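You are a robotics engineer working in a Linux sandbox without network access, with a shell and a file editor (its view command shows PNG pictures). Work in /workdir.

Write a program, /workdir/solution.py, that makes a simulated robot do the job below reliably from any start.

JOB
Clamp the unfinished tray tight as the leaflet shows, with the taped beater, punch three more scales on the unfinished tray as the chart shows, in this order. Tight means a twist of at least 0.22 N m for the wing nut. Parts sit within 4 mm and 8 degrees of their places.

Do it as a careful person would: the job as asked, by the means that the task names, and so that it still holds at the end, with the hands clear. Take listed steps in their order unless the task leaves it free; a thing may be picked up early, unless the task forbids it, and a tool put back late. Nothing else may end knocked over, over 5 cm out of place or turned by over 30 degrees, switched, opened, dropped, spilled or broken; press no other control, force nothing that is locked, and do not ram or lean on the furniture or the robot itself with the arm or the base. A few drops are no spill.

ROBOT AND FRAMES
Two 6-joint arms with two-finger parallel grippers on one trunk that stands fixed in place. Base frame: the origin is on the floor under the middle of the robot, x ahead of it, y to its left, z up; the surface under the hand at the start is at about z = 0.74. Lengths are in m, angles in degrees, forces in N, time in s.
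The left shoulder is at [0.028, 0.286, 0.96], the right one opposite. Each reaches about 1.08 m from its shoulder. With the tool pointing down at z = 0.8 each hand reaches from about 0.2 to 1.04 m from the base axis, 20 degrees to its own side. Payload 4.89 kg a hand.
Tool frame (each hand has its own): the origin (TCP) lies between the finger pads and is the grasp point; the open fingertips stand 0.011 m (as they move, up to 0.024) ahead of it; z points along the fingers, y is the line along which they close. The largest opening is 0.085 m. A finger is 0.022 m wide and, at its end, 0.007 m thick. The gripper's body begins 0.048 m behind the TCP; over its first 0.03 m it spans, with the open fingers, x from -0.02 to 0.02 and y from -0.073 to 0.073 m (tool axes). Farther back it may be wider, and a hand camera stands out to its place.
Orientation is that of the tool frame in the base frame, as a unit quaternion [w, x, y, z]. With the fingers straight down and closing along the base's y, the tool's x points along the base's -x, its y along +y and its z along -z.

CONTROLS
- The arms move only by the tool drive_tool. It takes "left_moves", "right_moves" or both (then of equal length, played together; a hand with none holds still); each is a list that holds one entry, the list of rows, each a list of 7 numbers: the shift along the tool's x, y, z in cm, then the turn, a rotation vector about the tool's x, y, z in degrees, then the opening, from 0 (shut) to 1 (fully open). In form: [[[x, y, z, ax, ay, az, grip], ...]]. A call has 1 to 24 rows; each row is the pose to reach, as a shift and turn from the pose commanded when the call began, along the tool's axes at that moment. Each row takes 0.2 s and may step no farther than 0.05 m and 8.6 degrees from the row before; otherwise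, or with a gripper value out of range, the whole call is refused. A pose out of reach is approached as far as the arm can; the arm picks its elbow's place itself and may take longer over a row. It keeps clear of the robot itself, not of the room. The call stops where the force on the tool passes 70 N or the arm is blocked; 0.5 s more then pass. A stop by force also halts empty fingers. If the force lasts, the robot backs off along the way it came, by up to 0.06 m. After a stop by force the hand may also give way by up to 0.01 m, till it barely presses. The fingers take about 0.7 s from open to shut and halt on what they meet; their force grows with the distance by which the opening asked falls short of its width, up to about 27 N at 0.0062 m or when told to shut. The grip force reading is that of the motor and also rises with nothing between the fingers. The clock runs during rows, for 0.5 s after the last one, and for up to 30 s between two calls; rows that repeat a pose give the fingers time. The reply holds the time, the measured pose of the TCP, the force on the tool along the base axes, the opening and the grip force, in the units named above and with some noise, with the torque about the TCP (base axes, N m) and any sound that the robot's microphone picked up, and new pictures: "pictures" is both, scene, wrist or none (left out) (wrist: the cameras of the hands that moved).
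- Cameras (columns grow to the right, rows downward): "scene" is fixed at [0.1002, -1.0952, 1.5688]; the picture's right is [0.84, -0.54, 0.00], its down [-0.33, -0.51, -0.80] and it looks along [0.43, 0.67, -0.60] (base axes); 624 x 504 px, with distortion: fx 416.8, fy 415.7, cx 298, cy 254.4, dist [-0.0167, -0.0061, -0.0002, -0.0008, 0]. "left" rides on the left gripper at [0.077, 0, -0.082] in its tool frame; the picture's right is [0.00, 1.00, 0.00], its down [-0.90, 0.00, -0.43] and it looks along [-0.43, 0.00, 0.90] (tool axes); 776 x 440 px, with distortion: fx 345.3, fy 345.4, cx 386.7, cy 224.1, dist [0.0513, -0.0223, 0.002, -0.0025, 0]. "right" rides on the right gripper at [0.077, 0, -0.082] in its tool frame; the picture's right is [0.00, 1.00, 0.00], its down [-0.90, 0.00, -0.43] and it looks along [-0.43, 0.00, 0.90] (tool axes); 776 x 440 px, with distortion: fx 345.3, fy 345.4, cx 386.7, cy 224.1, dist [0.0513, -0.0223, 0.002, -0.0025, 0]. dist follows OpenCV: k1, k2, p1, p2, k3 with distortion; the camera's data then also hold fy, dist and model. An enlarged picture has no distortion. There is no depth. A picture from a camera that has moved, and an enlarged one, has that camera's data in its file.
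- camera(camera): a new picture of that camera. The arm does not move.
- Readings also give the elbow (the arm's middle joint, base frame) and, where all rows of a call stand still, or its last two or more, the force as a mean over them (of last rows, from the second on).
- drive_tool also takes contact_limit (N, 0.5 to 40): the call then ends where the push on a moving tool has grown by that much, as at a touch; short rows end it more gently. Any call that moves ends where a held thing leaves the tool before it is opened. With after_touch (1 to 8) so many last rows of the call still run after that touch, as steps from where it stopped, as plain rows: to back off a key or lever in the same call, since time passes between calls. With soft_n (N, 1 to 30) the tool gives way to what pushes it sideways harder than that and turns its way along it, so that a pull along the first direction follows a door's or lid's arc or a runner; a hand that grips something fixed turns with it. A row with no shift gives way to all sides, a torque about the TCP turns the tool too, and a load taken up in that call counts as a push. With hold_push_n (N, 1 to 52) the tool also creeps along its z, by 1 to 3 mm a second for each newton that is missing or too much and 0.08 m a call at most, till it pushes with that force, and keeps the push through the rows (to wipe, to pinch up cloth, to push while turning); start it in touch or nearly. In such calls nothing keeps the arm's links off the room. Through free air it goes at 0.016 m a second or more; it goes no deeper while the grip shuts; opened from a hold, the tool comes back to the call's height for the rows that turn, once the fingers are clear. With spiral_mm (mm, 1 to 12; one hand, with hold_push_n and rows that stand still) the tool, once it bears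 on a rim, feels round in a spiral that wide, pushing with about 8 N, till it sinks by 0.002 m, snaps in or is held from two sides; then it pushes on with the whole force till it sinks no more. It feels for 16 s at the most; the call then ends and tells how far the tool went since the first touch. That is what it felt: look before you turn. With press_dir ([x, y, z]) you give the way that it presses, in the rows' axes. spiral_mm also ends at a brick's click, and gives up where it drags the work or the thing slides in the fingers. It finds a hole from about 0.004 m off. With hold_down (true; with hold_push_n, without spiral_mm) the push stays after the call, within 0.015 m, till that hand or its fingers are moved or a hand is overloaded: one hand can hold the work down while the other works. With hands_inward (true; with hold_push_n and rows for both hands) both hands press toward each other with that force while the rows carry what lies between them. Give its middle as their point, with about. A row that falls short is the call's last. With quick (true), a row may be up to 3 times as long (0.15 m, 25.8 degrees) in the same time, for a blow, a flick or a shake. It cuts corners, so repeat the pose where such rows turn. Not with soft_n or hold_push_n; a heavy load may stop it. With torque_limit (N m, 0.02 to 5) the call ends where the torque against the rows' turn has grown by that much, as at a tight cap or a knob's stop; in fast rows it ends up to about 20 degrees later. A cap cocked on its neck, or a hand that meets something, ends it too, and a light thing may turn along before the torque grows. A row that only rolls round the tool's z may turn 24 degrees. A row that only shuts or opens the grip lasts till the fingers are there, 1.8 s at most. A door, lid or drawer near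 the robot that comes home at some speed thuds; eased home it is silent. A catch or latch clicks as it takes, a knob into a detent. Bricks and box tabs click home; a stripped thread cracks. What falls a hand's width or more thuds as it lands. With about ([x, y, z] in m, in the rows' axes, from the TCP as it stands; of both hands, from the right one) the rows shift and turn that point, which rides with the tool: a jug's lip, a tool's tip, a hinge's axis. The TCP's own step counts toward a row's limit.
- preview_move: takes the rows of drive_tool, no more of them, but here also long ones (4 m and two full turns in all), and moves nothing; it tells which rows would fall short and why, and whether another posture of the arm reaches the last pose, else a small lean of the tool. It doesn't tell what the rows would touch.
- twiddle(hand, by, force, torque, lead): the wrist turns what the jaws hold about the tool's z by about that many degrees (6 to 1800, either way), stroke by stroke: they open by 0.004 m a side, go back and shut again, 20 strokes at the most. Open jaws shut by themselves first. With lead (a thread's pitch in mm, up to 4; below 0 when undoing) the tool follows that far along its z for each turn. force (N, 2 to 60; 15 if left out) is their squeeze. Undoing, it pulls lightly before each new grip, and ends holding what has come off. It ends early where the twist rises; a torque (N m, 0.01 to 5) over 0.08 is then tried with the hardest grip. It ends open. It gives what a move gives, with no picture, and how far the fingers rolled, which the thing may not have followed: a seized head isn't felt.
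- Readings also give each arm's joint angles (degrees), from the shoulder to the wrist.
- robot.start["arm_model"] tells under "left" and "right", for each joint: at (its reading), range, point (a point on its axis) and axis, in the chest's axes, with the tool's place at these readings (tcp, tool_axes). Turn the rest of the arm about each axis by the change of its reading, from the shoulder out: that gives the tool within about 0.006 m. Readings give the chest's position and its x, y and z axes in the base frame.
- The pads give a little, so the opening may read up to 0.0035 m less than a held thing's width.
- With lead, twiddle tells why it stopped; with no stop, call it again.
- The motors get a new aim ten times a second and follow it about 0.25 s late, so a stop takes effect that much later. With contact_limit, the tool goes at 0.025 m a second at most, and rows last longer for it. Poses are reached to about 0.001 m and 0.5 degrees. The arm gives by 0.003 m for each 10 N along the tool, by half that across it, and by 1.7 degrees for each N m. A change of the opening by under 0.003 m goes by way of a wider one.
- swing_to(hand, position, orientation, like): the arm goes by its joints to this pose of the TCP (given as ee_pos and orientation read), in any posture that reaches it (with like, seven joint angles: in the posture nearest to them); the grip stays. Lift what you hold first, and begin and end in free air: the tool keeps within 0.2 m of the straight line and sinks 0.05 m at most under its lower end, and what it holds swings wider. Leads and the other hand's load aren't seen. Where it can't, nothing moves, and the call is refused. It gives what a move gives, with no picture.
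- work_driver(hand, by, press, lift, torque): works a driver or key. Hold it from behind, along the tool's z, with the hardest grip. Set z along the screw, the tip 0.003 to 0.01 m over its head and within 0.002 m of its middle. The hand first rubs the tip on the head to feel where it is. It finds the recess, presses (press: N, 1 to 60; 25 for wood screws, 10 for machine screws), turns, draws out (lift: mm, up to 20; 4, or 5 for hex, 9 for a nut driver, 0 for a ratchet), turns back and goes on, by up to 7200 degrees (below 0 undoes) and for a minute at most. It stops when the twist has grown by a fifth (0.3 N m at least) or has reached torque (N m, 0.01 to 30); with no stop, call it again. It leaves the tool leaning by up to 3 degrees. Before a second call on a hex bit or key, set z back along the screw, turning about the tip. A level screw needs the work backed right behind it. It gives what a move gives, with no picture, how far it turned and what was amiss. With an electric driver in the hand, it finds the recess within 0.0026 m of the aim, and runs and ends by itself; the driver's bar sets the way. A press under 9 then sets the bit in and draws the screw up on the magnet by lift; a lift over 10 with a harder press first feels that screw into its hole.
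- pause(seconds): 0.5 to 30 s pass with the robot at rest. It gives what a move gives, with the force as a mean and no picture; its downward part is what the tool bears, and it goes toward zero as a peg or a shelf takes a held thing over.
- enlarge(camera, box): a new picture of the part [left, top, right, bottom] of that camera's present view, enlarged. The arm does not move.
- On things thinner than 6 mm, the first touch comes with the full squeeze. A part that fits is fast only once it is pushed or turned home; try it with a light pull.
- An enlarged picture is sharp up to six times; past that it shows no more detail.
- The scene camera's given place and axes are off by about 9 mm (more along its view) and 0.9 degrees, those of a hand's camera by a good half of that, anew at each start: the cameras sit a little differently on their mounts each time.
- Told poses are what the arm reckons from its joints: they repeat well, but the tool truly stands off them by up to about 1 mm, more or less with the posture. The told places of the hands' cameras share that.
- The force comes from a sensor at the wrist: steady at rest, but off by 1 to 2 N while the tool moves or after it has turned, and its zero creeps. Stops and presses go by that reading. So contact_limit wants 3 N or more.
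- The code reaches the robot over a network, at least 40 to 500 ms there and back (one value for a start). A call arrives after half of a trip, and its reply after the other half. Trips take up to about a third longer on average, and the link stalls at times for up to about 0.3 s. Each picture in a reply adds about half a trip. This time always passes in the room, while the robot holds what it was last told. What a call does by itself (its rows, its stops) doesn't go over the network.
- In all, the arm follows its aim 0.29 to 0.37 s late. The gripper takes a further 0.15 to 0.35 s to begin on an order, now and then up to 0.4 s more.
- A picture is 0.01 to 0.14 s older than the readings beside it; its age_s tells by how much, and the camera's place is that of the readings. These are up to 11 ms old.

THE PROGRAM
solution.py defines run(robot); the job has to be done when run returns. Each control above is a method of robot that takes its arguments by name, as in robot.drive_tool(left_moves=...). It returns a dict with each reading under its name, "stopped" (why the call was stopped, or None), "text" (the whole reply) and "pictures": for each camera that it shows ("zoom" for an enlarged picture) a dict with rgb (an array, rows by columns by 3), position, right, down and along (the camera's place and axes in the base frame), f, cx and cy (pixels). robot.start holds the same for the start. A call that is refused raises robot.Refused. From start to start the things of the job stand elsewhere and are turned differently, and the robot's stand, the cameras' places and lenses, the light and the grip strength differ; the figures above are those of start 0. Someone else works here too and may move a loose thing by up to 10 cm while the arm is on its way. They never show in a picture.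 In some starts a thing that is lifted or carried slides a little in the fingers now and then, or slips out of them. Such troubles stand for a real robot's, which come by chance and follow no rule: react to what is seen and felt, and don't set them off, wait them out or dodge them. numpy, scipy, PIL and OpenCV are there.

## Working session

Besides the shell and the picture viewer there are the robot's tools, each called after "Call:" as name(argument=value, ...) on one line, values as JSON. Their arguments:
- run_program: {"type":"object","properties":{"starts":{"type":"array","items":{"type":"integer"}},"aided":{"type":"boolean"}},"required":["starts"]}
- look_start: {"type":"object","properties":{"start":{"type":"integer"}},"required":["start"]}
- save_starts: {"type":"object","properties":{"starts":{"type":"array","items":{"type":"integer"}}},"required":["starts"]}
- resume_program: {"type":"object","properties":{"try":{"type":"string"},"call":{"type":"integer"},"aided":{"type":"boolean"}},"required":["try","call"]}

Start 0 reads:
time_s: 0.0
left_ee_pos: [0.5351, 0.1683, 1.1111]
left_orientation: [0.001, -0.001, 1.0, 0.0]
left_ft_force: [0.0, 0.0, 0.0]
left_ft_torque: [0.0, 0.0, 0.0]
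left_width: 0.0852
left_grip_force: 0.0
left_joint angles: [13.5, 3.9, 0.0, 90.6, 94.6, 90.0, 13.6]
left_elbow: [0.087, 0.4059, 1.384]
right_ee_pos: [0.6358, -0.4001, 1.0738]
right_orientation: [0.0, 0.0, 1.0, 0.0]
right_ft_force: [0.0, 0.0, 0.0]
right_ft_torque: [0.0, 0.0, 0.0]
right_width: 0.0852
right_grip_force: 0.2
right_joint angles: [-11.5, 10.0, 0.0, 89.2, 99.2, 90.0, -11.5]
right_elbow: [0.1331, -0.4278, 1.379]
chest position: [0.0001, 0.0001, 0.96]
chest axes: [[1.0, 0.0, 0.0], [0.0, 1.0, 0.0], [0.0, 0.0, 1.0]]
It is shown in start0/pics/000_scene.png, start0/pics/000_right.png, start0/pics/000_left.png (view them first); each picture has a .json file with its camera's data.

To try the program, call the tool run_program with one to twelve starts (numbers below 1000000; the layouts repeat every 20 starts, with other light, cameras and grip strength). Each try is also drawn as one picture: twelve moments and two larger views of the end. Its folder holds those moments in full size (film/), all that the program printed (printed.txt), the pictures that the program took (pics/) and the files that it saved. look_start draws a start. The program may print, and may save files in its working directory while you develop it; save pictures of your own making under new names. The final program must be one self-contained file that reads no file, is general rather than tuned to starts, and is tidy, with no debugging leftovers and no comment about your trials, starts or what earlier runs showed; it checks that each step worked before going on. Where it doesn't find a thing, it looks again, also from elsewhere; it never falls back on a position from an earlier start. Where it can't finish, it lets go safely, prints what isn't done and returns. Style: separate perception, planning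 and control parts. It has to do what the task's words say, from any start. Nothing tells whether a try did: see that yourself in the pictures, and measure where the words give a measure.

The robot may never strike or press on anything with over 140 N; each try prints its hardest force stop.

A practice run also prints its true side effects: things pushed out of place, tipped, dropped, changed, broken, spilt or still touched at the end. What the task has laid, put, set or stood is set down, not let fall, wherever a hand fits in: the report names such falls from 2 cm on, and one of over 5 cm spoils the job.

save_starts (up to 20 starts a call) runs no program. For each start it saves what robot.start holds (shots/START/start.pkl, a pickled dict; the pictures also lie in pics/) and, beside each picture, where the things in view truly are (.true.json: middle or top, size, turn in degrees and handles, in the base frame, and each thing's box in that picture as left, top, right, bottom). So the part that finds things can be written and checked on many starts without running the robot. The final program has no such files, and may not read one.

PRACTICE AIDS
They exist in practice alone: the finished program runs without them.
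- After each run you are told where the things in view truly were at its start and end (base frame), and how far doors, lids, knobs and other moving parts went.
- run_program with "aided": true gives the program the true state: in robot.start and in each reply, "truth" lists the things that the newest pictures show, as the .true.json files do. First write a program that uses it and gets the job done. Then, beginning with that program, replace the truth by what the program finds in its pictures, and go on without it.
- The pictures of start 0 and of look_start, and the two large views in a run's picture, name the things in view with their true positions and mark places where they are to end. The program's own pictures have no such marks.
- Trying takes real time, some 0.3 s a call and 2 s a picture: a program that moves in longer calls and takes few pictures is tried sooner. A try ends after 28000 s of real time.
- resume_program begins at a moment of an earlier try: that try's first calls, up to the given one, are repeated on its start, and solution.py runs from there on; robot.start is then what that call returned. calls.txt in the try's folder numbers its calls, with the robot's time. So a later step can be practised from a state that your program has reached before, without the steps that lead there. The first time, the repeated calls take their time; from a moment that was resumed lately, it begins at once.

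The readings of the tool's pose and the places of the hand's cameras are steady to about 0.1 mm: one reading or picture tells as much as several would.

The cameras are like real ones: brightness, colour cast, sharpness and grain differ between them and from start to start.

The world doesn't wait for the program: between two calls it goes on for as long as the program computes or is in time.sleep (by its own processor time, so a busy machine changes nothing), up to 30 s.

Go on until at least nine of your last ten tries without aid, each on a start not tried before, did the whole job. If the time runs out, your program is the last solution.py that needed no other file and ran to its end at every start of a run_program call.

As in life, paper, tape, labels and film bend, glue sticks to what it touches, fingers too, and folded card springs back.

```bash
cd /workdir; ls -laR . | head -50; cat start0/pics/*.json; nproc; free -g
```

```text
.:
total 16
drwxr-xr-x  4 agent agent 4096 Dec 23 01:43 .
drwxr-xr-x 22 root  root  4096 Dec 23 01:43 ..
drwxr-xr-x  2 agent agent 4096 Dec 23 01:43 pics
drwxr-xr-x  3 agent agent 4096 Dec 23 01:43 start0

./pics:
total 8
drwxr-xr-x 2 agent agent 4096 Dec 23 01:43 .
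drwxr-xr-x 4 agent agent 4096 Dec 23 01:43 ..

./start0:
total 12
drwxr-xr-x 3 agent agent 4096 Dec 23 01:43 .
drwxr-xr-x 4 agent agent 4096 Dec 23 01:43 ..
drwxr-xr-x 2 agent agent 4096 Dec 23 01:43 pics

./start0/pics:
total 1360
drwxr-xr-x 2 agent agent   4096 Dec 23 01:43 .
drwxr-xr-x 3 agent agent   4096 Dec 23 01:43 ..
-rw-r--r-- 1 agent agent    275 Jan  1  1970 000_left.json
-rw-r--r-- 1 agent agent 411798 Jan  1  1970 000_left.png
-rw-r--r-- 1 agent agent    276 Jan  1  1970 000_right.json
-rw-r--r-- 1 agent agent 477646 Jan  1  1970 000_right.png
-rw-r--r-- 1 agent agent    280 Jan  1  1970 000_scene.json
-rw-r--r-- 1 agent agent 478864 Jan  1  1970 000_scene.png
{"position": [0.4569, 0.1668, 1.1919], "right": [-0.0019, 1.0, -0.0014], "down": [0.9016, 0.0023, 0.4325], "along": [0.4326, -0.0005, -0.9016], "f": 345.3, "cx": 386.7, "cy": 224.1, "fy": 345.4, "dist": [0.0513, -0.0223, 0.002, -0.0025, 0], "model": "radial", "age_s": 0.135}{"position": [0.5589, -0.4001, 1.1567], "right": [-0.0002, 1.0, -0.0004], "down": [0.9024, 0.0003, 0.4309], "along": [0.4309, -0.0003, -0.9024], "f": 345.3, "cx": 386.7, "cy": 224.1, "fy": 345.4, "dist": [0.0513, -0.0223, 0.002, -0.0025, 0], "model": "radial", "age_s": 0.103}{"position": [0.1002, -1.0952, 1.5688], "right": [0.8425, -0.5387, 0.0], "down": [-0.3254, -0.5089, -0.7969], "along": [0.4293, 0.6714, -0.6041], "f": 416.8, "cx": 298.0, "cy": 254.4, "fy": 415.7, "dist": [-0.0167, -0.0061, -0.0002, -0.0008, 0], "model": "radial", "age_s": 0.125}2
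               total        used        free      shared  buff/cache   available
Mem:               3           0           3           0           0           3
Swap:              0           0           0
```

View /workdir/start0/pics/000_scene.png

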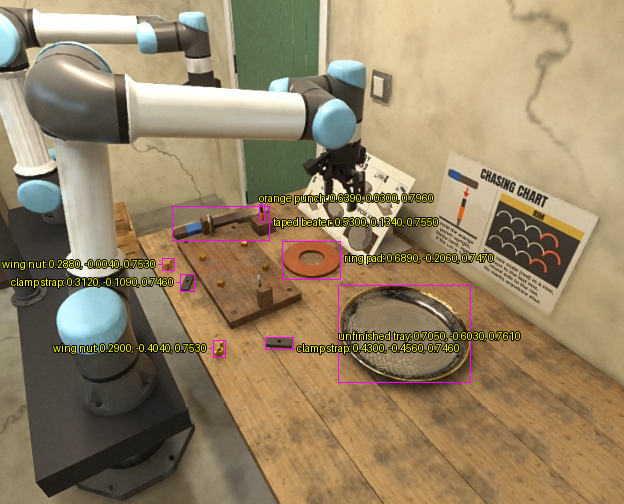

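View /workdir/start0/pics/000_right.png

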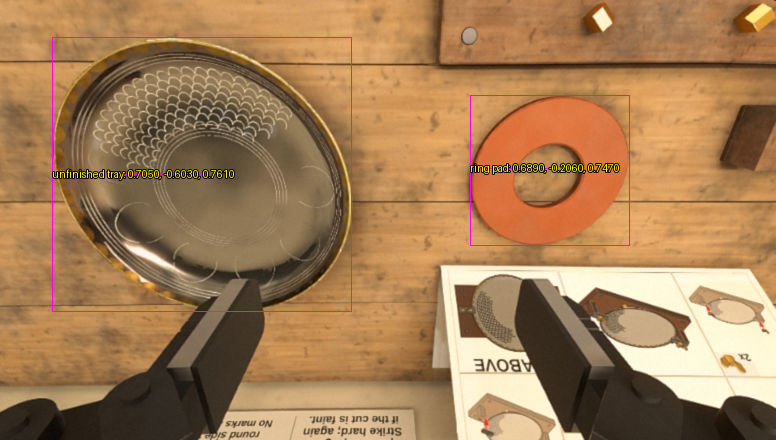

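View /workdir/start0/pics/000_left.png

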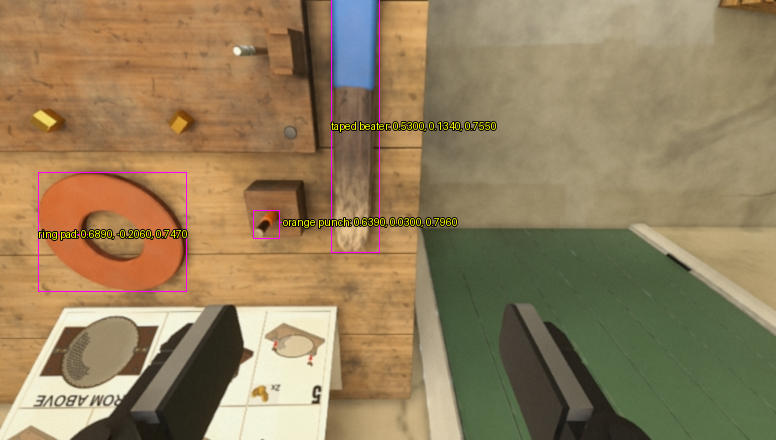

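Call:
save_starts(starts=[0,1,2,3,4,5,6,7,8,9,10,11,12,13,14,15,16,17,18,19])

```text
shots/0: start.pkl, pics/000_scene.true.json, pics/000_right.true.json, pics/000_left.true.json
shots/1: start.pkl, pics/000_scene.true.json, pics/000_right.true.json, pics/000_left.true.json
shots/2: start.pkl, pics/000_scene.true.json, pics/000_right.true.json, pics/000_left.true.json
shots/3: start.pkl, pics/000_scene.true.json, pics/000_right.true.json, pics/000_left.true.json
shots/4: start.pkl, pics/000_scene.true.json, pics/000_right.true.json, pics/000_left.true.json
shots/5: start.pkl, pics/000_scene.true.json, pics/000_right.true.json, pics/000_left.true.json
shots/6: start.pkl, pics/000_scene.true.json, pics/000_right.true.json, pics/000_left.true.json
shots/7: start.pkl, pics/000_scene.true.json, pics/000_right.true.json, pics/000_left.true.json
shots/8: start.pkl, pics/000_scene.true.json, pics/000_right.true.json, pics/000_left.true.json
shots/9: start.pkl, pics/000_scene.true.json, pics/000_right.true.json, pics/000_left.true.json
shots/10: start.pkl, pics/000_scene.true.json, pics/000_right.true.json, pics/000_left.true.json
shots/11: start.pkl, pics/000_scene.true.json, pics/000_right.true.json, pics/000_left.true.json
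shots/12: start.pkl, pics/000_scene.true.json, pics/000_right.true.json, pics/000_left.true.json
shots/13: start.pkl, pics/000_scene.true.json, pics/000_right.true.json, pics/000_left.true.json
shots/14: start.pkl, pics/000_scene.true.json, pics/000_right.true.json, pics/000_left.true.json
shots/15: start.pkl, pics/000_scene.true.json, pics/000_right.true.json, pics/000_left.true.json
shots/16: start.pkl, pics/000_scene.true.json, pics/000_right.true.json, pics/000_left.true.json
shots/17: start.pkl, pics/000_scene.true.json, pics/000_right.true.json, pics/000_left.true.json
shots/18: start.pkl, pics/000_scene.true.json, pics/000_right.true.json, pics/000_left.true.json
shots/19: start.pkl, pics/000_scene.true.json, pics/000_right.true.json, pics/000_left.true.json
```

```bash
cd /workdir; ls -R shots | head -40; ls pics | head; cat shots/0/pics/*scene*.true.json; python3 -c "
import pickle
d=pickle.load(open('shots/0/start.pkl','rb'))
for k,v in d.items():
    if k!='pictures': print(k,':',v)
print({k:{a:(b if a!='rgb' else b.shape) for a,b in v.items()} for k,v in d['pictures'].items()})
"; python3 -V; python3 -c "import cv2,scipy,numpy;print(cv2.__version__,scipy.__version__,numpy.__version__)"; pip list 2>/dev/null
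```

```text
shots:
0
1
10
11
12
13
14
15
16
17
18
19
2
3
4
5
6
7
8
9

shots/0:
pics
start.pkl

shots/0/pics:
000_left.json
000_left.png
000_left.true.json
000_right.json
000_right.png
000_right.true.json
000_scene.json
000_scene.png
000_scene.true.json

shots/1:
pics
start.pkl
{"time_s": 0.0, "things": [{"name": "ring pad", "centre": [0.689, -0.206, 0.747], "size": [0.183, 0.183, 0.014], "yaw": -168.0, "tilt": 0, "foot_top_z": [0.74, 0.754], "box": [282, 241, 340, 279]}, {"name": "unfinished tray", "centre": [0.705, -0.603, 0.761], "size": [0.322, 0.322, 0.042], "yaw": 170.0, "tilt": 0, "foot_top_z": [0.74, 0.782], "box": [338, 285, 470, 382]}, {"name": "clamp strap", "centre": [0.312, -0.109, 0.746], "size": [0.066, 0.024, 0.012], "yaw": 55.0, "tilt": 0, "foot_top_z": [0.74, 0.752], "box": [180, 274, 194, 291]}, {"name": "clamp strap", "centre": [0.43, -0.456, 0.746], "size": [0.066, 0.024, 0.012], "yaw": -36.0, "tilt": 0, "foot_top_z": [0.74, 0.752], "box": [265, 337, 293, 349]}, {"name": "wing nut", "centre": [0.288, -0.004, 0.753], "size": [0.046, 0.021, 0.026], "yaw": -156.0, "tilt": 0, "foot_top_z": [0.74, 0.766], "box": [162, 258, 174, 270]}, {"name": "wing nut", "centre": [0.29, -0.404, 0.753], "size": [0.046, 0.021, 0.026], "yaw": -140.0, "tilt": 0, "foot_top_z": [0.74, 0.766], "box": [213, 340, 225, 357]}, {"name": "taped beater", "centre": [0.53, 0.134, 0.755], "size": [0.358, 0.047, 0.03], "yaw": -3.0, "tilt": 0, "foot_top_z": [0.74, 0.77], "box": [172, 206, 269, 240]}, {"name": "orange punch", "centre": [0.639, 0.03, 0.796], "size": [0.013, 0.013, 0.096], "yaw": 0.0, "tilt": 2, "foot_top_z": [0.748, 0.844], "box": [259, 204, 264, 221]}]}stopped : None
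text : time_s: 0.0
left_ee_pos: [0.5351, 0.1683, 1.1111]
left_orientation: [0.001, -0.001, 1.0, 0.0]
left_ft_force: [0.0, 0.0, 0.0]
left_ft_torque: [0.0, 0.0, 0.0]
left_width: 0.0852
left_grip_force: 0.0
left_joint angles: [13.5, 3.9, 0.0, 90.6, 94.6, 90.0, 13.6]
left_elbow: [0.087, 0.4059, 1.384]
right_ee_pos: [0.6358, -0.4001, 1.0738]
right_orientation: [0.0, 0.0, 1.0, 0.0]
right_ft_force: [0.0, 0.0, 0.0]
right_ft_torque: [0.0, 0.0, 0.0]
right_width: 0.0852
right_grip_force: 0.2
right_joint angles: [-11.5, 10.0, 0.0, 89.2, 99.2, 90.0, -11.5]
right_elbow: [0.1331, -0.4278, 1.379]
chest position: [0.0001, 0.0001, 0.96]
chest axes: [[1.0, 0.0, 0.0], [0.0, 1.0, 0.0], [0.0, 0.0, 1.0]]
time_s : 0.0
left_ee_pos : [0.5351, 0.1683, 1.1111]
left_orientation : [0.001, -0.001, 1.0, 0.0]
left_ft_force : [0.0, 0.0, 0.0]
left_ft_torque : [0.0, 0.0, 0.0]
left_width : 0.0852
left_grip_force : 0.0
left_joint angles : [13.5, 3.9, 0.0, 90.6, 94.6, 90.0, 13.6]
left_elbow : [0.087, 0.4059, 1.384]
right_ee_pos : [0.6358, -0.4001, 1.0738]
right_orientation : [0.0, 0.0, 1.0, 0.0]
right_ft_force : [0.0, 0.0, 0.0]
right_ft_torque : [0.0, 0.0, 0.0]
right_width : 0.0852
right_grip_force : 0.2
right_joint angles : [-11.5, 10.0, 0.0, 89.2, 99.2, 90.0, -11.5]
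right_elbow : [0.1331, -0.4278, 1.379]
chest position : [0.0001, 0.0001, 0.96]
chest axes : [[1.0, 0.0, 0.0], [0.0, 1.0, 0.0], [0.0, 0.0, 1.0]]
arm_model : {'left': {'at': [13.49, 3.95, 0.0, 90.57, 94.62, 89.98, 13.57], 'range': [[-170.0, 170.0], [-95.0, 112.0], [0.0, 0.0], [2.0, 164.0], [-66.0, 273.0], [-170.0, 170.0], [-175.0, 175.0]], 'point': [[0.06, 0.42, 0.0], [0.0278, 0.2858, 0.0], [0.0278, 0.2858, 0.0], [0.0868, 0.4064, 0.424], [0.4668, 0.3152, 0.3931], [0.4372, 0.1917, 0.3931], [0.5346, 0.1683, 0.2933]], 'axis': [[0.0, 0.0, -1.0], [0.2332, 0.9724, 0.0], [0.0, 0.0, 0.0], [0.2332, 0.9724, 0.0], [-0.2332, -0.9724, 0.0], [0.9724, -0.2332, 0.0017], [-0.0016, 0.0008, 1.0]], 'slides': [False, False, False, False, False, False, False], 'tcp': [0.5348, 0.1682, 0.1512], 'tool_axes': [[-1.0, -0.0015, -0.0016], [-0.0015, 1.0, -0.0008], [0.0016, -0.0008, -1.0]]}, 'right': {'at': [-11.47, 9.96, 0.0, 89.24, 99.19, 89.98, -11.46], 'range': [[-170.0, 170.0], [-95.0, 112.0], [0.0, 0.0], [2.0, 164.0], [-66.0, 273.0], [-170.0, 170.0], [-175.0, 175.0]], 'point': [[0.06, -0.42, 0.0], [0.0874, -0.2848, 0.0], [0.0874, -0.2848, 0.0], [0.1334, -0.4278, 0.4186], [0.5127, -0.5047, 0.3559], [0.5379, -0.3802, 0.3559], [0.6359, -0.4001, 0.2559]], 'axis': [[0.0, 0.0, 1.0], [0.1988, 0.98, 0.0], [0.0, 0.0, 0.0], [0.1988, 0.98, 0.0], [-0.1988, -0.98, 0.0], [-0.98, 0.1988, 0.0003], [-0.0002, 0.0003, -1.0]], 'slides': [False, False, False, False, False, False, False], 'tcp': [0.6359, -0.4, 0.1138], 'tool_axes': [[-1.0, 0.0001, 0.0002], [0.0001, 1.0, 0.0003], [-0.0002, 0.0003, -1.0]]}}
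{'scene': {'position': array([ 0.1002, -1.0952,  1.5688]), 'right': array([ 0.8425, -0.5387,  0.    ]), 'down': array([-0.3254, -0.5089, -0.7969]), 'along': array([ 0.4293,  0.6714, -0.6041]), 'f': 416.8, 'cx': 298.0, 'cy': 254.4, 'fy': 415.7, 'dist': array([-0.0167, -0.0061, -0.0002, -0.0008,  0.    ]), 'model': 'radial', 'age_s': 0.125, 'rgb': (504, 624, 3)}, 'right': {'position': array([ 0.5589, -0.4001,  1.1567]), 'right': array([-2.e-04,  1.e+00, -4.e-04]), 'down': array([9.024e-01, 3.000e-04, 4.309e-01]), 'along': array([ 4.309e-01, -3.000e-04, -9.024e-01]), 'f': 345.3, 'cx': 386.7, 'cy': 224.1, 'fy': 345.4, 'dist': array([ 0.0513, -0.0223,  0.002 , -0.0025,  0.    ]), 'model': 'radial', 'age_s': 0.103, 'rgb': (440, 776, 3)}, 'left': {'position': array([0.4569, 0.1668, 1.1919]), 'right': array([-0.0019,  1.    , -0.0014]), 'down': array([0.9016, 0.0023, 0.4325]), 'along': array([ 4.326e-01, -5.000e-04, -9.016e-01]), 'f': 345.3, 'cx': 386.7, 'cy': 224.1, 'fy': 345.4, 'dist': array([ 0.0513, -0.0223,  0.002 , -0.0025,  0.    ]), 'model': 'radial', 'age_s': 0.135, 'rgb': (440, 776, 3)}}
Python 3.13.15
4.12.0 1.16.1 2.3.5
```

```bash
cd /workdir; mkdir -p dev view; cat > dev/mont.py <<'E'
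import pickle,numpy as np,cv2,sys
for g in range(4):
    ims=[]
    for s in range(g*5,g*5+5):
        d=pickle.load(open(f'shots/{s}/start.pkl','rb'))
        im=d['pictures']['scene']['rgb'].copy()
        cv2.putText(im,str(s),(10,30),0,1,(255,0,0),2)
        ims.append(im)
    ims.append(ims[0]*0)
    m=np.vstack([np.hstack(ims[:3]),np.hstack(ims[3:])])
    cv2.imwrite(f'view/scenes{g}.png',m[...,::-1])
E
python3 dev/mont.py
cat > dev/truths.py <<'E'
import json,glob,pickle
for s in range(20):
    th={}
    for c in ['scene','left','right']:
        for t in json.load(open(f'shots/{s}/pics/000_{c}.true.json'))['things']:
            th[(t['name'],tuple(t['centre']))]=t
    d=pickle.load(open(f'shots/{s}/start.pkl','rb'))
    print('==',s,d['left_ee_pos'],d['right_ee_pos'],d['pictures']['scene']['position'],d['chest position'],d['pictures']['left']['f'],d['pictures']['left']['rgb'].shape,d['pictures']['scene']['rgb'].shape)
    for k,t in sorted(th.items()):
        print('  ',t['name'],t['centre'],t['size'],t['yaw'],t['tilt'],t['foot_top_z'],{a:b for a,b in t.items() if a not in('name','centre','size','yaw','tilt','foot_top_z','box')} or '')
E
python3 dev/truths.py
```

```text
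== 0 [0.5351, 0.1683, 1.1111] [0.6358, -0.4001, 1.0738] [ 0.1002 -1.0952  1.5688] [0.0001, 0.0001, 0.96] 345.3 (440, 776, 3) (504, 624, 3)
   clamp strap [0.312, -0.109, 0.746] [0.066, 0.024, 0.012] 55.0 0 [0.74, 0.752] 
   clamp strap [0.43, -0.456, 0.746] [0.066, 0.024, 0.012] -36.0 0 [0.74, 0.752] 
   orange punch [0.639, 0.03, 0.796] [0.013, 0.013, 0.096] 0.0 2 [0.748, 0.844] 
   ring pad [0.689, -0.206, 0.747] [0.183, 0.183, 0.014] -168.0 0 [0.74, 0.754] 
   taped beater [0.53, 0.134, 0.755] [0.358, 0.047, 0.03] -3.0 0 [0.74, 0.77] 
   unfinished tray [0.705, -0.603, 0.761] [0.322, 0.322, 0.042] 170.0 0 [0.74, 0.782] 
   wing nut [0.288, -0.004, 0.753] [0.046, 0.021, 0.026] -156.0 0 [0.74, 0.766] 
   wing nut [0.29, -0.404, 0.753] [0.046, 0.021, 0.026] -140.0 0 [0.74, 0.766] 
== 1 [0.4699, 0.0681, 1.1303] [0.5441, -0.3976, 1.1028] [ 0.2697 -1.1242  1.7184] [-0.0001, -0.0, 0.96] 345.3 (440, 776, 3) (504, 624, 3)
   clamp strap [0.292, -0.262, 0.746] [0.066, 0.024, 0.012] -82.0 0 [0.74, 0.752] 
   clamp strap [0.303, -0.113, 0.746] [0.066, 0.024, 0.012] -155.0 0 [0.74, 0.752] 
   orange punch [0.639, -0.07, 0.796] [0.013, 0.013, 0.096] 0.0 2 [0.748, 0.844] 
   ring pad [0.687, -0.352, 0.747] [0.183, 0.183, 0.014] 176.0 0 [0.74, 0.754] 
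   taped beater [0.594, 0.044, 0.755] [0.358, 0.047, 0.03] -16.0 0 [0.74, 0.77] 
   unfinished tray [0.623, -0.68, 0.761] [0.322, 0.322, 0.042] -95.0 0 [0.74, 0.782] 
   wing nut [0.279, -0.402, 0.753] [0.046, 0.021, 0.026] -172.0 0 [0.74, 0.766] 
   wing nut [0.34, 0.051, 0.753] [0.046, 0.021, 0.026] 64.0 0 [0.74, 0.766] 
== 2 [0.5958, 0.3527, 1.0947] [0.6274, -0.2107, 1.0907] [ 0.1942 -1.3988  1.7348] [0.0001, -0.0, 0.9599] 345.3 (440, 776, 3) (504, 624, 3)
   clamp strap [0.332, -0.238, 0.746] [0.066, 0.024, 0.012] 92.0 0 [0.74, 0.752] 
   clamp strap [0.375, -0.044, 0.746] [0.066, 0.024, 0.012] -86.0 0 [0.74, 0.752] 
   orange punch [0.689, 0.08, 0.796] [0.013, 0.013, 0.096] 0.0 2 [0.748, 0.844] 
   ring pad [0.737, -0.149, 0.747] [0.183, 0.183, 0.014] -91.0 0 [0.74, 0.754] 
   taped beater [0.54, 0.183, 0.755] [0.358, 0.047, 0.03] 167.0 0 [0.74, 0.77] 
   unfinished tray [0.557, -0.542, 0.761] [0.322, 0.322, 0.042] 91.0 0 [0.74, 0.782] 
   wing nut [0.321, 0.199, 0.753] [0.046, 0.021, 0.026] -148.0 0 [0.74, 0.766] 
   wing nut [0.505, -0.337, 0.753] [0.046, 0.021, 0.026] -8.0 0 [0.74, 0.766] 
== 3 [0.5604, 0.0073, 1.0376] [0.5247, -0.4432, 1.1181] [ 0.1019 -1.5014  1.6413] [0.0, 0.0001, 0.9601] 345.3 (440, 776, 3) (504, 624, 3)
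   clamp strap [0.399, -0.279, 0.746] [0.066, 0.024, 0.012] 11.0 0 [0.74, 0.752] 
   clamp strap [0.495, -0.48, 0.746] [0.066, 0.024, 0.012] 20.0 0 [0.74, 0.752] 
   orange punch [0.739, -0.02, 0.796] [0.013, 0.013, 0.096] 0.0 2 [0.748, 0.844] 
   ring pad [0.781, -0.31, 0.747] [0.183, 0.183, 0.014] 35.0 0 [0.74, 0.754] 
   taped beater [0.663, 0.093, 0.755] [0.358, 0.047, 0.03] -4.0 0 [0.74, 0.77] 
   unfinished tray [0.745, -0.667, 0.761] [0.322, 0.322, 0.042] 164.0 0 [0.74, 0.782] 
   wing nut [0.397, -0.091, 0.753] [0.046, 0.021, 0.026] 86.0 0 [0.74, 0.766] 
   wing nut [0.411, -0.418, 0.753] [0.046, 0.021, 0.026] 104.0 0 [0.74, 0.766] 
== 4 [0.5376, 0.159, 1.0735] [0.4982, -0.2566, 1.0892] [-0.0734 -1.0708  1.5754] [-0.0, -0.0, 0.9599] 345.3 (440, 776, 3) (504, 624, 3)
   clamp strap [0.296, -0.08, 0.746] [0.066, 0.024, 0.012] 115.0 0 [0.74, 0.752] 
   clamp strap [0.307, -0.179, 0.746] [0.066, 0.024, 0.012] -76.0 0 [0.74, 0.752] 
   orange punch [0.639, -0.02, 0.796] [0.013, 0.013, 0.096] 0.0 2 [0.748, 0.844] 
   ring pad [0.689, -0.284, 0.747] [0.183, 0.183, 0.014] -87.0 0 [0.74, 0.754] 
   taped beater [0.493, 0.098, 0.755] [0.358, 0.047, 0.03] 5.0 0 [0.74, 0.77] 
   unfinished tray [0.648, -0.727, 0.761] [0.322, 0.322, 0.042] -83.0 0 [0.74, 0.782] 
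   wing nut [0.269, 0.073, 0.753] [0.046, 0.021, 0.026] -85.0 0 [0.74, 0.766] 
   wing nut [0.435, -0.464, 0.753] [0.046, 0.021, 0.026] 100.0 0 [0.74, 0.766] 
== 5 [0.5403, 0.1491, 1.055] [0.56, -0.3279, 1.0397] [ 0.1024 -1.0716  1.6568] [0.0, -0.0001, 0.9599] 345.3 (440, 776, 3) (504, 624, 3)
   clamp strap [0.349, -0.346, 0.746] [0.066, 0.024, 0.012] -88.0 0 [0.74, 0.752] 
   clamp strap [0.351, -0.114, 0.746] [0.066, 0.024, 0.012] 168.0 0 [0.74, 0.752] 
   orange punch [0.689, -0.02, 0.796] [0.013, 0.013, 0.096] 0.0 2 [0.748, 0.844] 
   ring pad [0.72, -0.182, 0.747] [0.183, 0.183, 0.014] 137.0 0 [0.74, 0.754] 
   taped beater [0.577, 0.122, 0.755] [0.358, 0.047, 0.03] 2.0 0 [0.74, 0.77] 
   unfinished tray [0.747, -0.68, 0.761] [0.322, 0.322, 0.042] -122.0 0 [0.74, 0.782] 
   wing nut [0.339, 0.009, 0.753] [0.046, 0.021, 0.026] 149.0 0 [0.74, 0.766] 
   wing nut [0.393, -0.466, 0.753] [0.046, 0.021, 0.026] -131.0 0 [0.74, 0.766] 
== 6 [0.6173, 0.338, 1.092] [0.626, -0.125, 1.0598] [-0.0439 -1.011   1.5264] [0.0001, 0.0001, 0.96] 345.3 (440, 776, 3) (504, 624, 3)
   clamp strap [0.256, -0.152, 0.746] [0.066, 0.024, 0.012] -132.0 0 [0.74, 0.752] 
   clamp strap [0.266, 0.054, 0.746] [0.066, 0.024, 0.012] 89.0 0 [0.74, 0.752] 
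   clamping leaflet [0.841, -0.055, 0.873] [0.42, 0.193, 0.265] -92.0 0 [0.74, 1.005] Traceback (most recent call last):
  File "/workdir/dev/truths.py", line 10, in <module>
    print('  ',t['name'],t['centre'],t['size'],t['yaw'],t['tilt'],t['foot_top_z'],{a:b for a,b in t.items() if a not in('name','centre','size','yaw','tilt','foot_top_z','box')} or '')
                                     ~^^^^^^^^
KeyError: 'size'
```

View /workdir/view/scenes0.png

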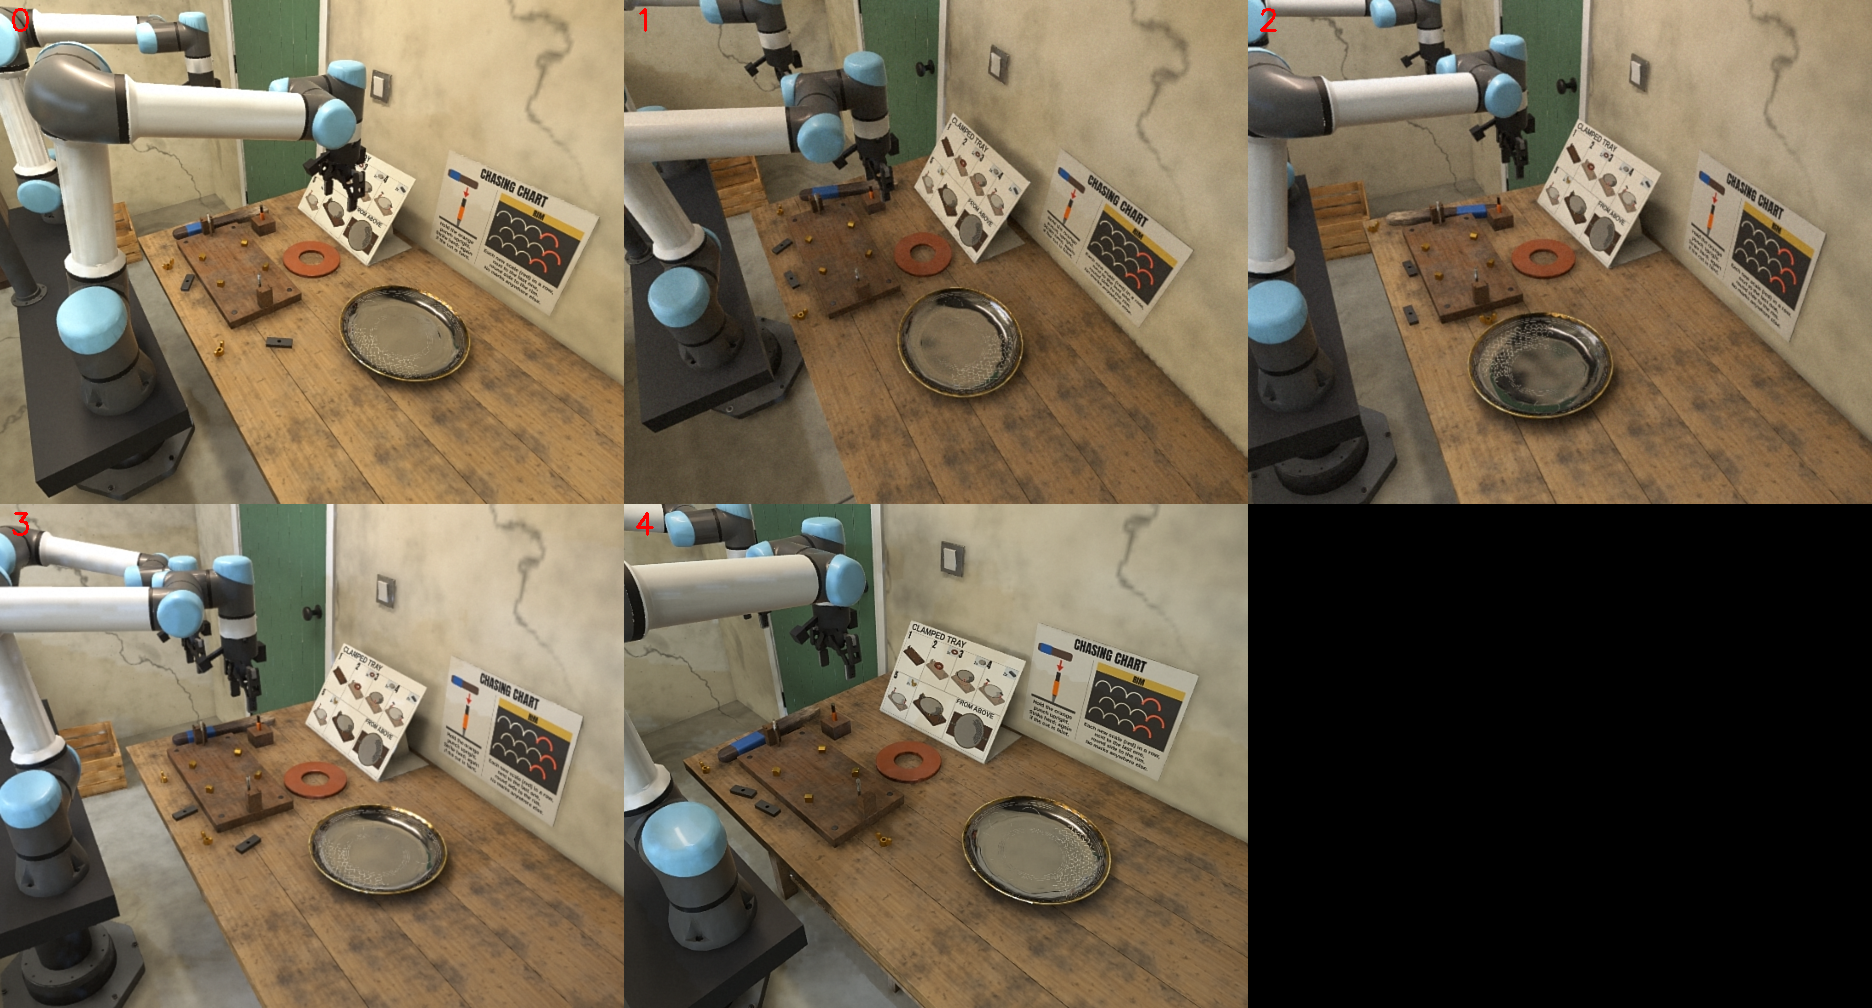

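```bash
cd /workdir; cat > dev/truths.py <<'E'
import json,glob,pickle
for s in range(20):
    th={}
    for c in ['scene','left','right']:
        for t in json.load(open(f'shots/{s}/pics/000_{c}.true.json'))['things']:
            th[(t['name'],str(t.get('centre')))]=t
    d=pickle.load(open(f'shots/{s}/start.pkl','rb'))
    print('==',s,d['left_ee_pos'],d['right_ee_pos'],d['pictures']['scene']['position'],d['pictures']['left']['f'],d['pictures']['scene']['f'])
    o=''
    for k,t in sorted(th.items()):
        if 'size' in t and t['name']!='clamping leaflet':
            o+=f" {t['name'].split()[-1]}({t['centre'][0]},{t['centre'][1]},{int(t['yaw'])})"
        else: print(t)
    if s>5: print(o)
E
python3 dev/truths.py
cat > solution.py <<'E'
def run(robot):
    r=robot.enlarge(camera='scene',box=[240,105,410,265])
    r=robot.enlarge(camera='scene',box=[390,110,580,285])
    r=robot.enlarge(camera='scene',box=[60,180,330,360])
    print(r['text'])
    print({a:(b if a!='rgb' else b.shape) for a,b in r['pictures']['zoom'].items()})
    print(robot.start.get('truth'))
    print([a for a in dir(robot) if not a.startswith('_')])
E
```

```text
== 0 [0.5351, 0.1683, 1.1111] [0.6358, -0.4001, 1.0738] [ 0.1002 -1.0952  1.5688] 345.3 416.8
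== 1 [0.4699, 0.0681, 1.1303] [0.5441, -0.3976, 1.1028] [ 0.2697 -1.1242  1.7184] 345.3 418.3
== 2 [0.5958, 0.3527, 1.0947] [0.6274, -0.2107, 1.0907] [ 0.1942 -1.3988  1.7348] 345.3 584.6
== 3 [0.5604, 0.0073, 1.0376] [0.5247, -0.4432, 1.1181] [ 0.1019 -1.5014  1.6413] 345.3 562.4
== 4 [0.5376, 0.159, 1.0735] [0.4982, -0.2566, 1.0892] [-0.0734 -1.0708  1.5754] 345.3 491.7
== 5 [0.5403, 0.1491, 1.055] [0.56, -0.3279, 1.0397] [ 0.1024 -1.0716  1.6568] 345.3 496.5
== 6 [0.6173, 0.338, 1.092] [0.626, -0.125, 1.0598] [-0.0439 -1.011   1.5264] 345.3 409.2
{'name': 'clamping leaflet', 'centre': [0.841, -0.055, 0.873], 'size': [0.42, 0.193, 0.265], 'yaw': -92.0, 'tilt': 0, 'foot_top_z': [0.74, 1.005], 'box': [233, 221, 670, 453]}
{'name': 'light switch rocker', 'centre': [0.984, 0.0, 1.193], 'handles': [[0.984, 0.0, 1.173]], 'moves': 'turns', 'axis': [0.0, -1.0, 0.0], 'pivot': [0.985, 0.0, 1.193], 'now': 7.0, 'shut_open': [-7.0, 7.0]}
 strap(0.256,-0.152,-132) strap(0.266,0.054,89) punch(0.589,0.08,0) pad(0.611,-0.135,-169) beater(0.392,0.229,-1) tray(0.606,-0.553,-1) nut(0.241,0.139,-39) nut(0.36,-0.362,-7)
== 7 [0.5424, 0.2577, 1.079] [0.5447, -0.1312, 1.1166] [0.044  0.4536 2.0901] 345.3 547.6
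 strap(0.281,-0.15,-34) strap(0.291,0.023,-90) punch(0.639,0.08,0) pad(0.677,-0.089,-70) beater(0.521,0.182,-14) tray(0.629,-0.572,-153) nut(0.296,0.118,125) nut(0.373,-0.381,102)
== 8 [0.5226, 0.2021, 1.1131] [0.6616, -0.3456, 1.1047] [ 0.2773 -1.0573  1.6956] 345.3 463.1
{'name': 'clamping leaflet', 'centre': [0.914, -0.184, 0.873], 'size': [0.42, 0.193, 0.265], 'yaw': -90.0, 'tilt': 0, 'foot_top_z': [0.74, 1.005], 'box': [346, 242, 739, 452]}
 strap(0.304,-0.046,-41) strap(0.349,-0.402,-36) punch(0.639,0.03,0) pad(0.694,-0.155,-172) beater(0.524,0.15,-8) tray(0.729,-0.612,-92) nut(0.294,0.052,45) nut(0.454,-0.404,147)
== 9 [0.4717, 0.0494, 1.1345] [0.6222, -0.4389, 1.0577] [0.1178 0.4914 2.0525] 345.3 576.6
 strap(0.425,-0.388,179) strap(0.518,-0.408,141) punch(0.739,0.03,0) pad(0.772,-0.169,14) beater(0.644,0.138,168) tray(0.792,-0.557,-144) nut(0.379,-0.334,161) nut(0.393,-0.144,-111)
== 10 [0.5576, 0.0532, 1.0448] [0.44, -0.4325, 1.04] [0.1363 0.4296 2.0637] 345.3 558.6
 strap(0.284,-0.293,-18) strap(0.285,-0.216,39) punch(0.639,-0.07,0) pad(0.688,-0.345,-95) beater(0.477,0.047,-5) tray(0.75,-0.693,-165) nut(0.309,-0.132,91) nut(0.372,-0.528,5)
== 11 [0.4746, -0.0007, 1.1116] [0.5665, -0.5522, 1.1315] [0.1922 0.2077 1.7913] 345.3 392.1
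 strap(0.303,-0.264,93) strap(0.327,-0.508,165) punch(0.639,-0.07,0) pad(0.668,-0.36,142) beater(0.515,0.047,5) tray(0.578,-0.804,-59) nut(0.29,0.014,82) nut(0.434,-0.53,174)
== 12 [0.5793, 0.2085, 1.1297] [0.5834, -0.2372, 1.0555] [ 0.0439 -0.978   1.5907] 345.3 486.5
 strap(0.407,-0.107,129) strap(0.409,-0.212,165) punch(0.739,0.08,0) pad(0.794,-0.092,-71) beater(0.663,0.21,1) tray(0.866,-0.556,-145) nut(0.391,-0.301,-14) nut(0.406,0.024,84)
== 13 [0.6069, 0.2336, 1.0802] [0.584, -0.3257, 1.1019] [ 0.1346 -1.1223  1.5519] 345.3 452.1
 strap(0.283,-0.02,38) strap(0.307,-0.37,32) punch(0.639,0.03,0) pad(0.698,-0.252,85) beater(0.43,0.19,178) tray(0.759,-0.577,-81) nut(0.295,0.118,107) nut(0.43,-0.437,95)
== 14 [0.5601, 0.0248, 1.03] [0.513, -0.3992, 1.0662] [ 0.0714 -0.1645  2.3064] 345.3 506.6
 strap(0.291,-0.046,-162) strap(0.307,-0.41,107) punch(0.639,-0.02,0) pad(0.68,-0.271,-95) beater(0.515,0.104,-7) tray(0.677,-0.66,170) nut(0.288,-0.32,14) nut(0.304,-0.218,148)
== 15 [0.5538, 0.086, 1.1161] [0.5836, -0.3045, 1.0346] [ 0.2215 -1.1455  1.5532] 345.3 419.8
 strap(0.353,0.012,111) strap(0.366,-0.421,-88) punch(0.689,0.03,0) pad(0.724,-0.178,-34) beater(0.535,0.145,4) tray(0.606,-0.655,80) nut(0.34,-0.217,131) nut(0.346,-0.302,109)
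== 16 [0.688, 0.2801, 1.035] [0.5479, -0.2567, 1.0617] [0.1987 0.3671 1.8673] 345.3 509.0
 strap(0.31,-0.085,-94) strap(0.422,-0.41,159) punch(0.639,0.03,0) pad(0.692,-0.113,-177) beater(0.444,0.165,-3) tray(0.774,-0.603,120) nut(0.289,-0.012,-147) nut(0.496,-0.401,-121)
== 17 [0.5915, 0.1954, 1.0767] [0.523, -0.2013, 1.0979] [0.1607 0.5326 2.114 ] 345.3 623.6
 strap(0.289,-0.04,-95) strap(0.302,-0.15,137) punch(0.639,0.03,0) pad(0.659,-0.17,76) beater(0.437,0.153,-166) tray(0.669,-0.603,179) nut(0.285,0.049,34) nut(0.351,-0.382,60)
== 18 [0.5311, 0.1792, 1.1178] [0.5613, -0.196, 1.0679] [ 0.1241 -1.0624  1.5237] 345.3 424.2
 strap(0.334,0.08,-134) strap(0.377,-0.367,129) punch(0.689,0.08,0) pad(0.721,-0.067,-32) beater(0.584,0.199,-2) tray(0.635,-0.498,79) nut(0.331,-0.197,5) nut(0.343,-0.141,-134)
== 19 [0.6055, 0.2913, 1.0314] [0.5294, -0.1848, 1.1127] [ 0.1958 -1.1048  1.5527] 345.3 473.2
 strap(0.298,-0.11,13) strap(0.3,-0.286,-101) punch(0.639,0.08,0) pad(0.681,-0.113,81) beater(0.529,0.193,1) tray(0.662,-0.554,-57) nut(0.281,0.14,16) nut(0.309,-0.389,135)
```

Call:
run_program(starts=[4], aided=true)

```text
start 4: the program ran to its end; ended at 1 s after 3 calls; force stops 0; side effects: none; picture: runs/002_start4/film.png
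truly, at the start (base frame, m): ring pad middle [0.689, -0.284, 0.747], turned -87.0 degrees; unfinished tray middle [0.648, -0.727, 0.761], turned -83.0 degrees; clamp strap middle [0.296, -0.08, 0.746], turned 115.0 degrees; clamp strap middle [0.307, -0.179, 0.746], turned -76.0 degrees; wing nut middle [0.269, 0.073, 0.753], turned -85.0 degrees; wing nut middle [0.435, -0.464, 0.753], turned 100.0 degrees; taped beater middle [0.493, 0.098, 0.755], turned 5.0 degrees; orange punch middle [0.639, -0.02, 0.796], turned 0.0 degrees
truly, at the end (base frame, m): ring pad middle [0.689, -0.284, 0.747], turned -87.0 degrees; unfinished tray middle [0.648, -0.727, 0.761], turned -83.0 degrees; clamp strap middle [0.296, -0.08, 0.746], turned 115.0 degrees; clamp strap middle [0.307, -0.179, 0.746], turned -76.0 degrees; wing nut middle [0.269, 0.073, 0.753], turned -85.0 degrees; wing nut middle [0.435, -0.464, 0.753], turned 100.0 degrees; taped beater middle [0.493, 0.098, 0.755], turned 5.0 degrees; orange punch middle [0.639, -0.02, 0.796], turned 0.0 degrees
2.30 times; it has an f, cx and cy of its own
{'position': array([-0.0734, -1.0708,  1.5754]), 'right': array([ 0.704 , -0.7102,  0.    ]), 'down': array([-0.4266, -0.4229, -0.7995]), 'along': array([ 0.5678,  0.5628, -0.6007]), 'f': 1132.1, 'cx': 550.1, 'cy': 215.1, 'age_s': 0.104, 'rgb': (503, 624, 3)}
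[{'name': 'ring pad', 'centre': [0.689, -0.284, 0.747], 'size': [0.183, 0.183, 0.014], 'yaw': -87.0, 'tilt': 0, 'foot_top_z': [0.74, 0.754]}, {'name': 'unfinished tray', 'centre': [0.648, -0.727, 0.761], 'size': [0.322, 0.322, 0.042], 'yaw': -83.0, 'tilt': 0, 'foot_top_z': [0.74, 0.782]}, {'name': 'clamp strap', 'centre': [0.296, -0.08, 0.746], 'size': [0.066, 0.024, 0.012], 'yaw': 115.0, 'tilt': 0, 'foot_top_z': [0.74, 0.752]}, {'name': 'clamp strap', 'centre': [0.307, -0.179, 0.746], 'size': [0.066, 0.024, 0.012], 'yaw': -76.0, 'tilt': 0, 'foot_top_z': [0.74, 0.752]}, {'name': 'wing nut', 'centre': [0.269, 0.073, 0.753], 'size': [0.046, 0.021, 0.026], 'yaw': -85.0, 'tilt': 0, 'foot_top_z': [0.74, 0.766]}, {'name': 'wing nut', 'centre': [0.435, -0.464, 0.753], 'size': [0.046, 0.021, 0.026], 'yaw': 100.0, 'tilt': 0, 'foot_top_z': [0.74, 0.766]}, {'name': 'taped beater', 'centre': [0.493, 0.098, 0.755], 'size': [0.358, 0.047, 0.03], 'yaw': 5.0, 'tilt': 0, 'foot_top_z': [0.74, 0.77]}, {'name': 'orange punch', 'centre': [0.639, -0.02, 0.796], 'size': [0.013, 0.013, 0.096], 'yaw': 0.0, 'tilt': 2, 'foot_top_z': [0.748, 0.844]}]
['Refused', 'start']
```

```bash
cd /workdir; ls -R runs | head -40; cat runs/002_start4/calls.txt; cat runs/002_start4/printed.txt | head -30
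```

```text
runs:
002_start4

runs/002_start4:
calls.txt
film
film.png
pics
printed.txt
solution.py

runs/002_start4/film:
00_0s.png
01_0s.png
02_0s.png
03_0s.png
04_0s.png
05_0s.png
06_1s.png
07_1s.png
08_1s.png
09_1s.png
10_1s.png
11_1s.png

runs/002_start4/pics:
000_left.json
000_left.png
000_right.json
000_right.png
000_scene.json
000_scene.png
001_zoom.json
001_zoom.png
002_zoom.json
002_zoom.png
003_zoom.json
003_zoom.png
1 0.1 s enlarge
2 0.4 s enlarge
3 0.7 s enlarge
2.30 times; it has an f, cx and cy of its own
{'position': array([-0.0734, -1.0708,  1.5754]), 'right': array([ 0.704 , -0.7102,  0.    ]), 'down': array([-0.4266, -0.4229, -0.7995]), 'along': array([ 0.5678,  0.5628, -0.6007]), 'f': 1132.1, 'cx': 550.1, 'cy': 215.1, 'age_s': 0.104, 'rgb': (503, 624, 3)}
[{'name': 'ring pad', 'centre': [0.689, -0.284, 0.747], 'size': [0.183, 0.183, 0.014], 'yaw': -87.0, 'tilt': 0, 'foot_top_z': [0.74, 0.754]}, {'name': 'unfinished tray', 'centre': [0.648, -0.727, 0.761], 'size': [0.322, 0.322, 0.042], 'yaw': -83.0, 'tilt': 0, 'foot_top_z': [0.74, 0.782]}, {'name': 'clamp strap', 'centre': [0.296, -0.08, 0.746], 'size': [0.066, 0.024, 0.012], 'yaw': 115.0, 'tilt': 0, 'foot_top_z': [0.74, 0.752]}, {'name': 'clamp strap', 'centre': [0.307, -0.179, 0.746], 'size': [0.066, 0.024, 0.012], 'yaw': -76.0, 'tilt': 0, 'foot_top_z': [0.74, 0.752]}, {'name': 'wing nut', 'centre': [0.269, 0.073, 0.753], 'size': [0.046, 0.021, 0.026], 'yaw': -85.0, 'tilt': 0, 'foot_top_z': [0.74, 0.766]}, {'name': 'wing nut', 'centre': [0.435, -0.464, 0.753], 'size': [0.046, 0.021, 0.026], 'yaw': 100.0, 'tilt': 0, 'foot_top_z': [0.74, 0.766]}, {'name': 'taped beater', 'centre': [0.493, 0.098, 0.755], 'size': [0.358, 0.047, 0.03], 'yaw': 5.0, 'tilt': 0, 'foot_top_z': [0.74, 0.77]}, {'name': 'orange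 punch', 'centre': [0.639, -0.02, 0.796], 'size': [0.013, 0.013, 0.096], 'yaw': 0.0, 'tilt': 2, 'foot_top_z': [0.748, 0.844]}]
['Refused', 'start']
```

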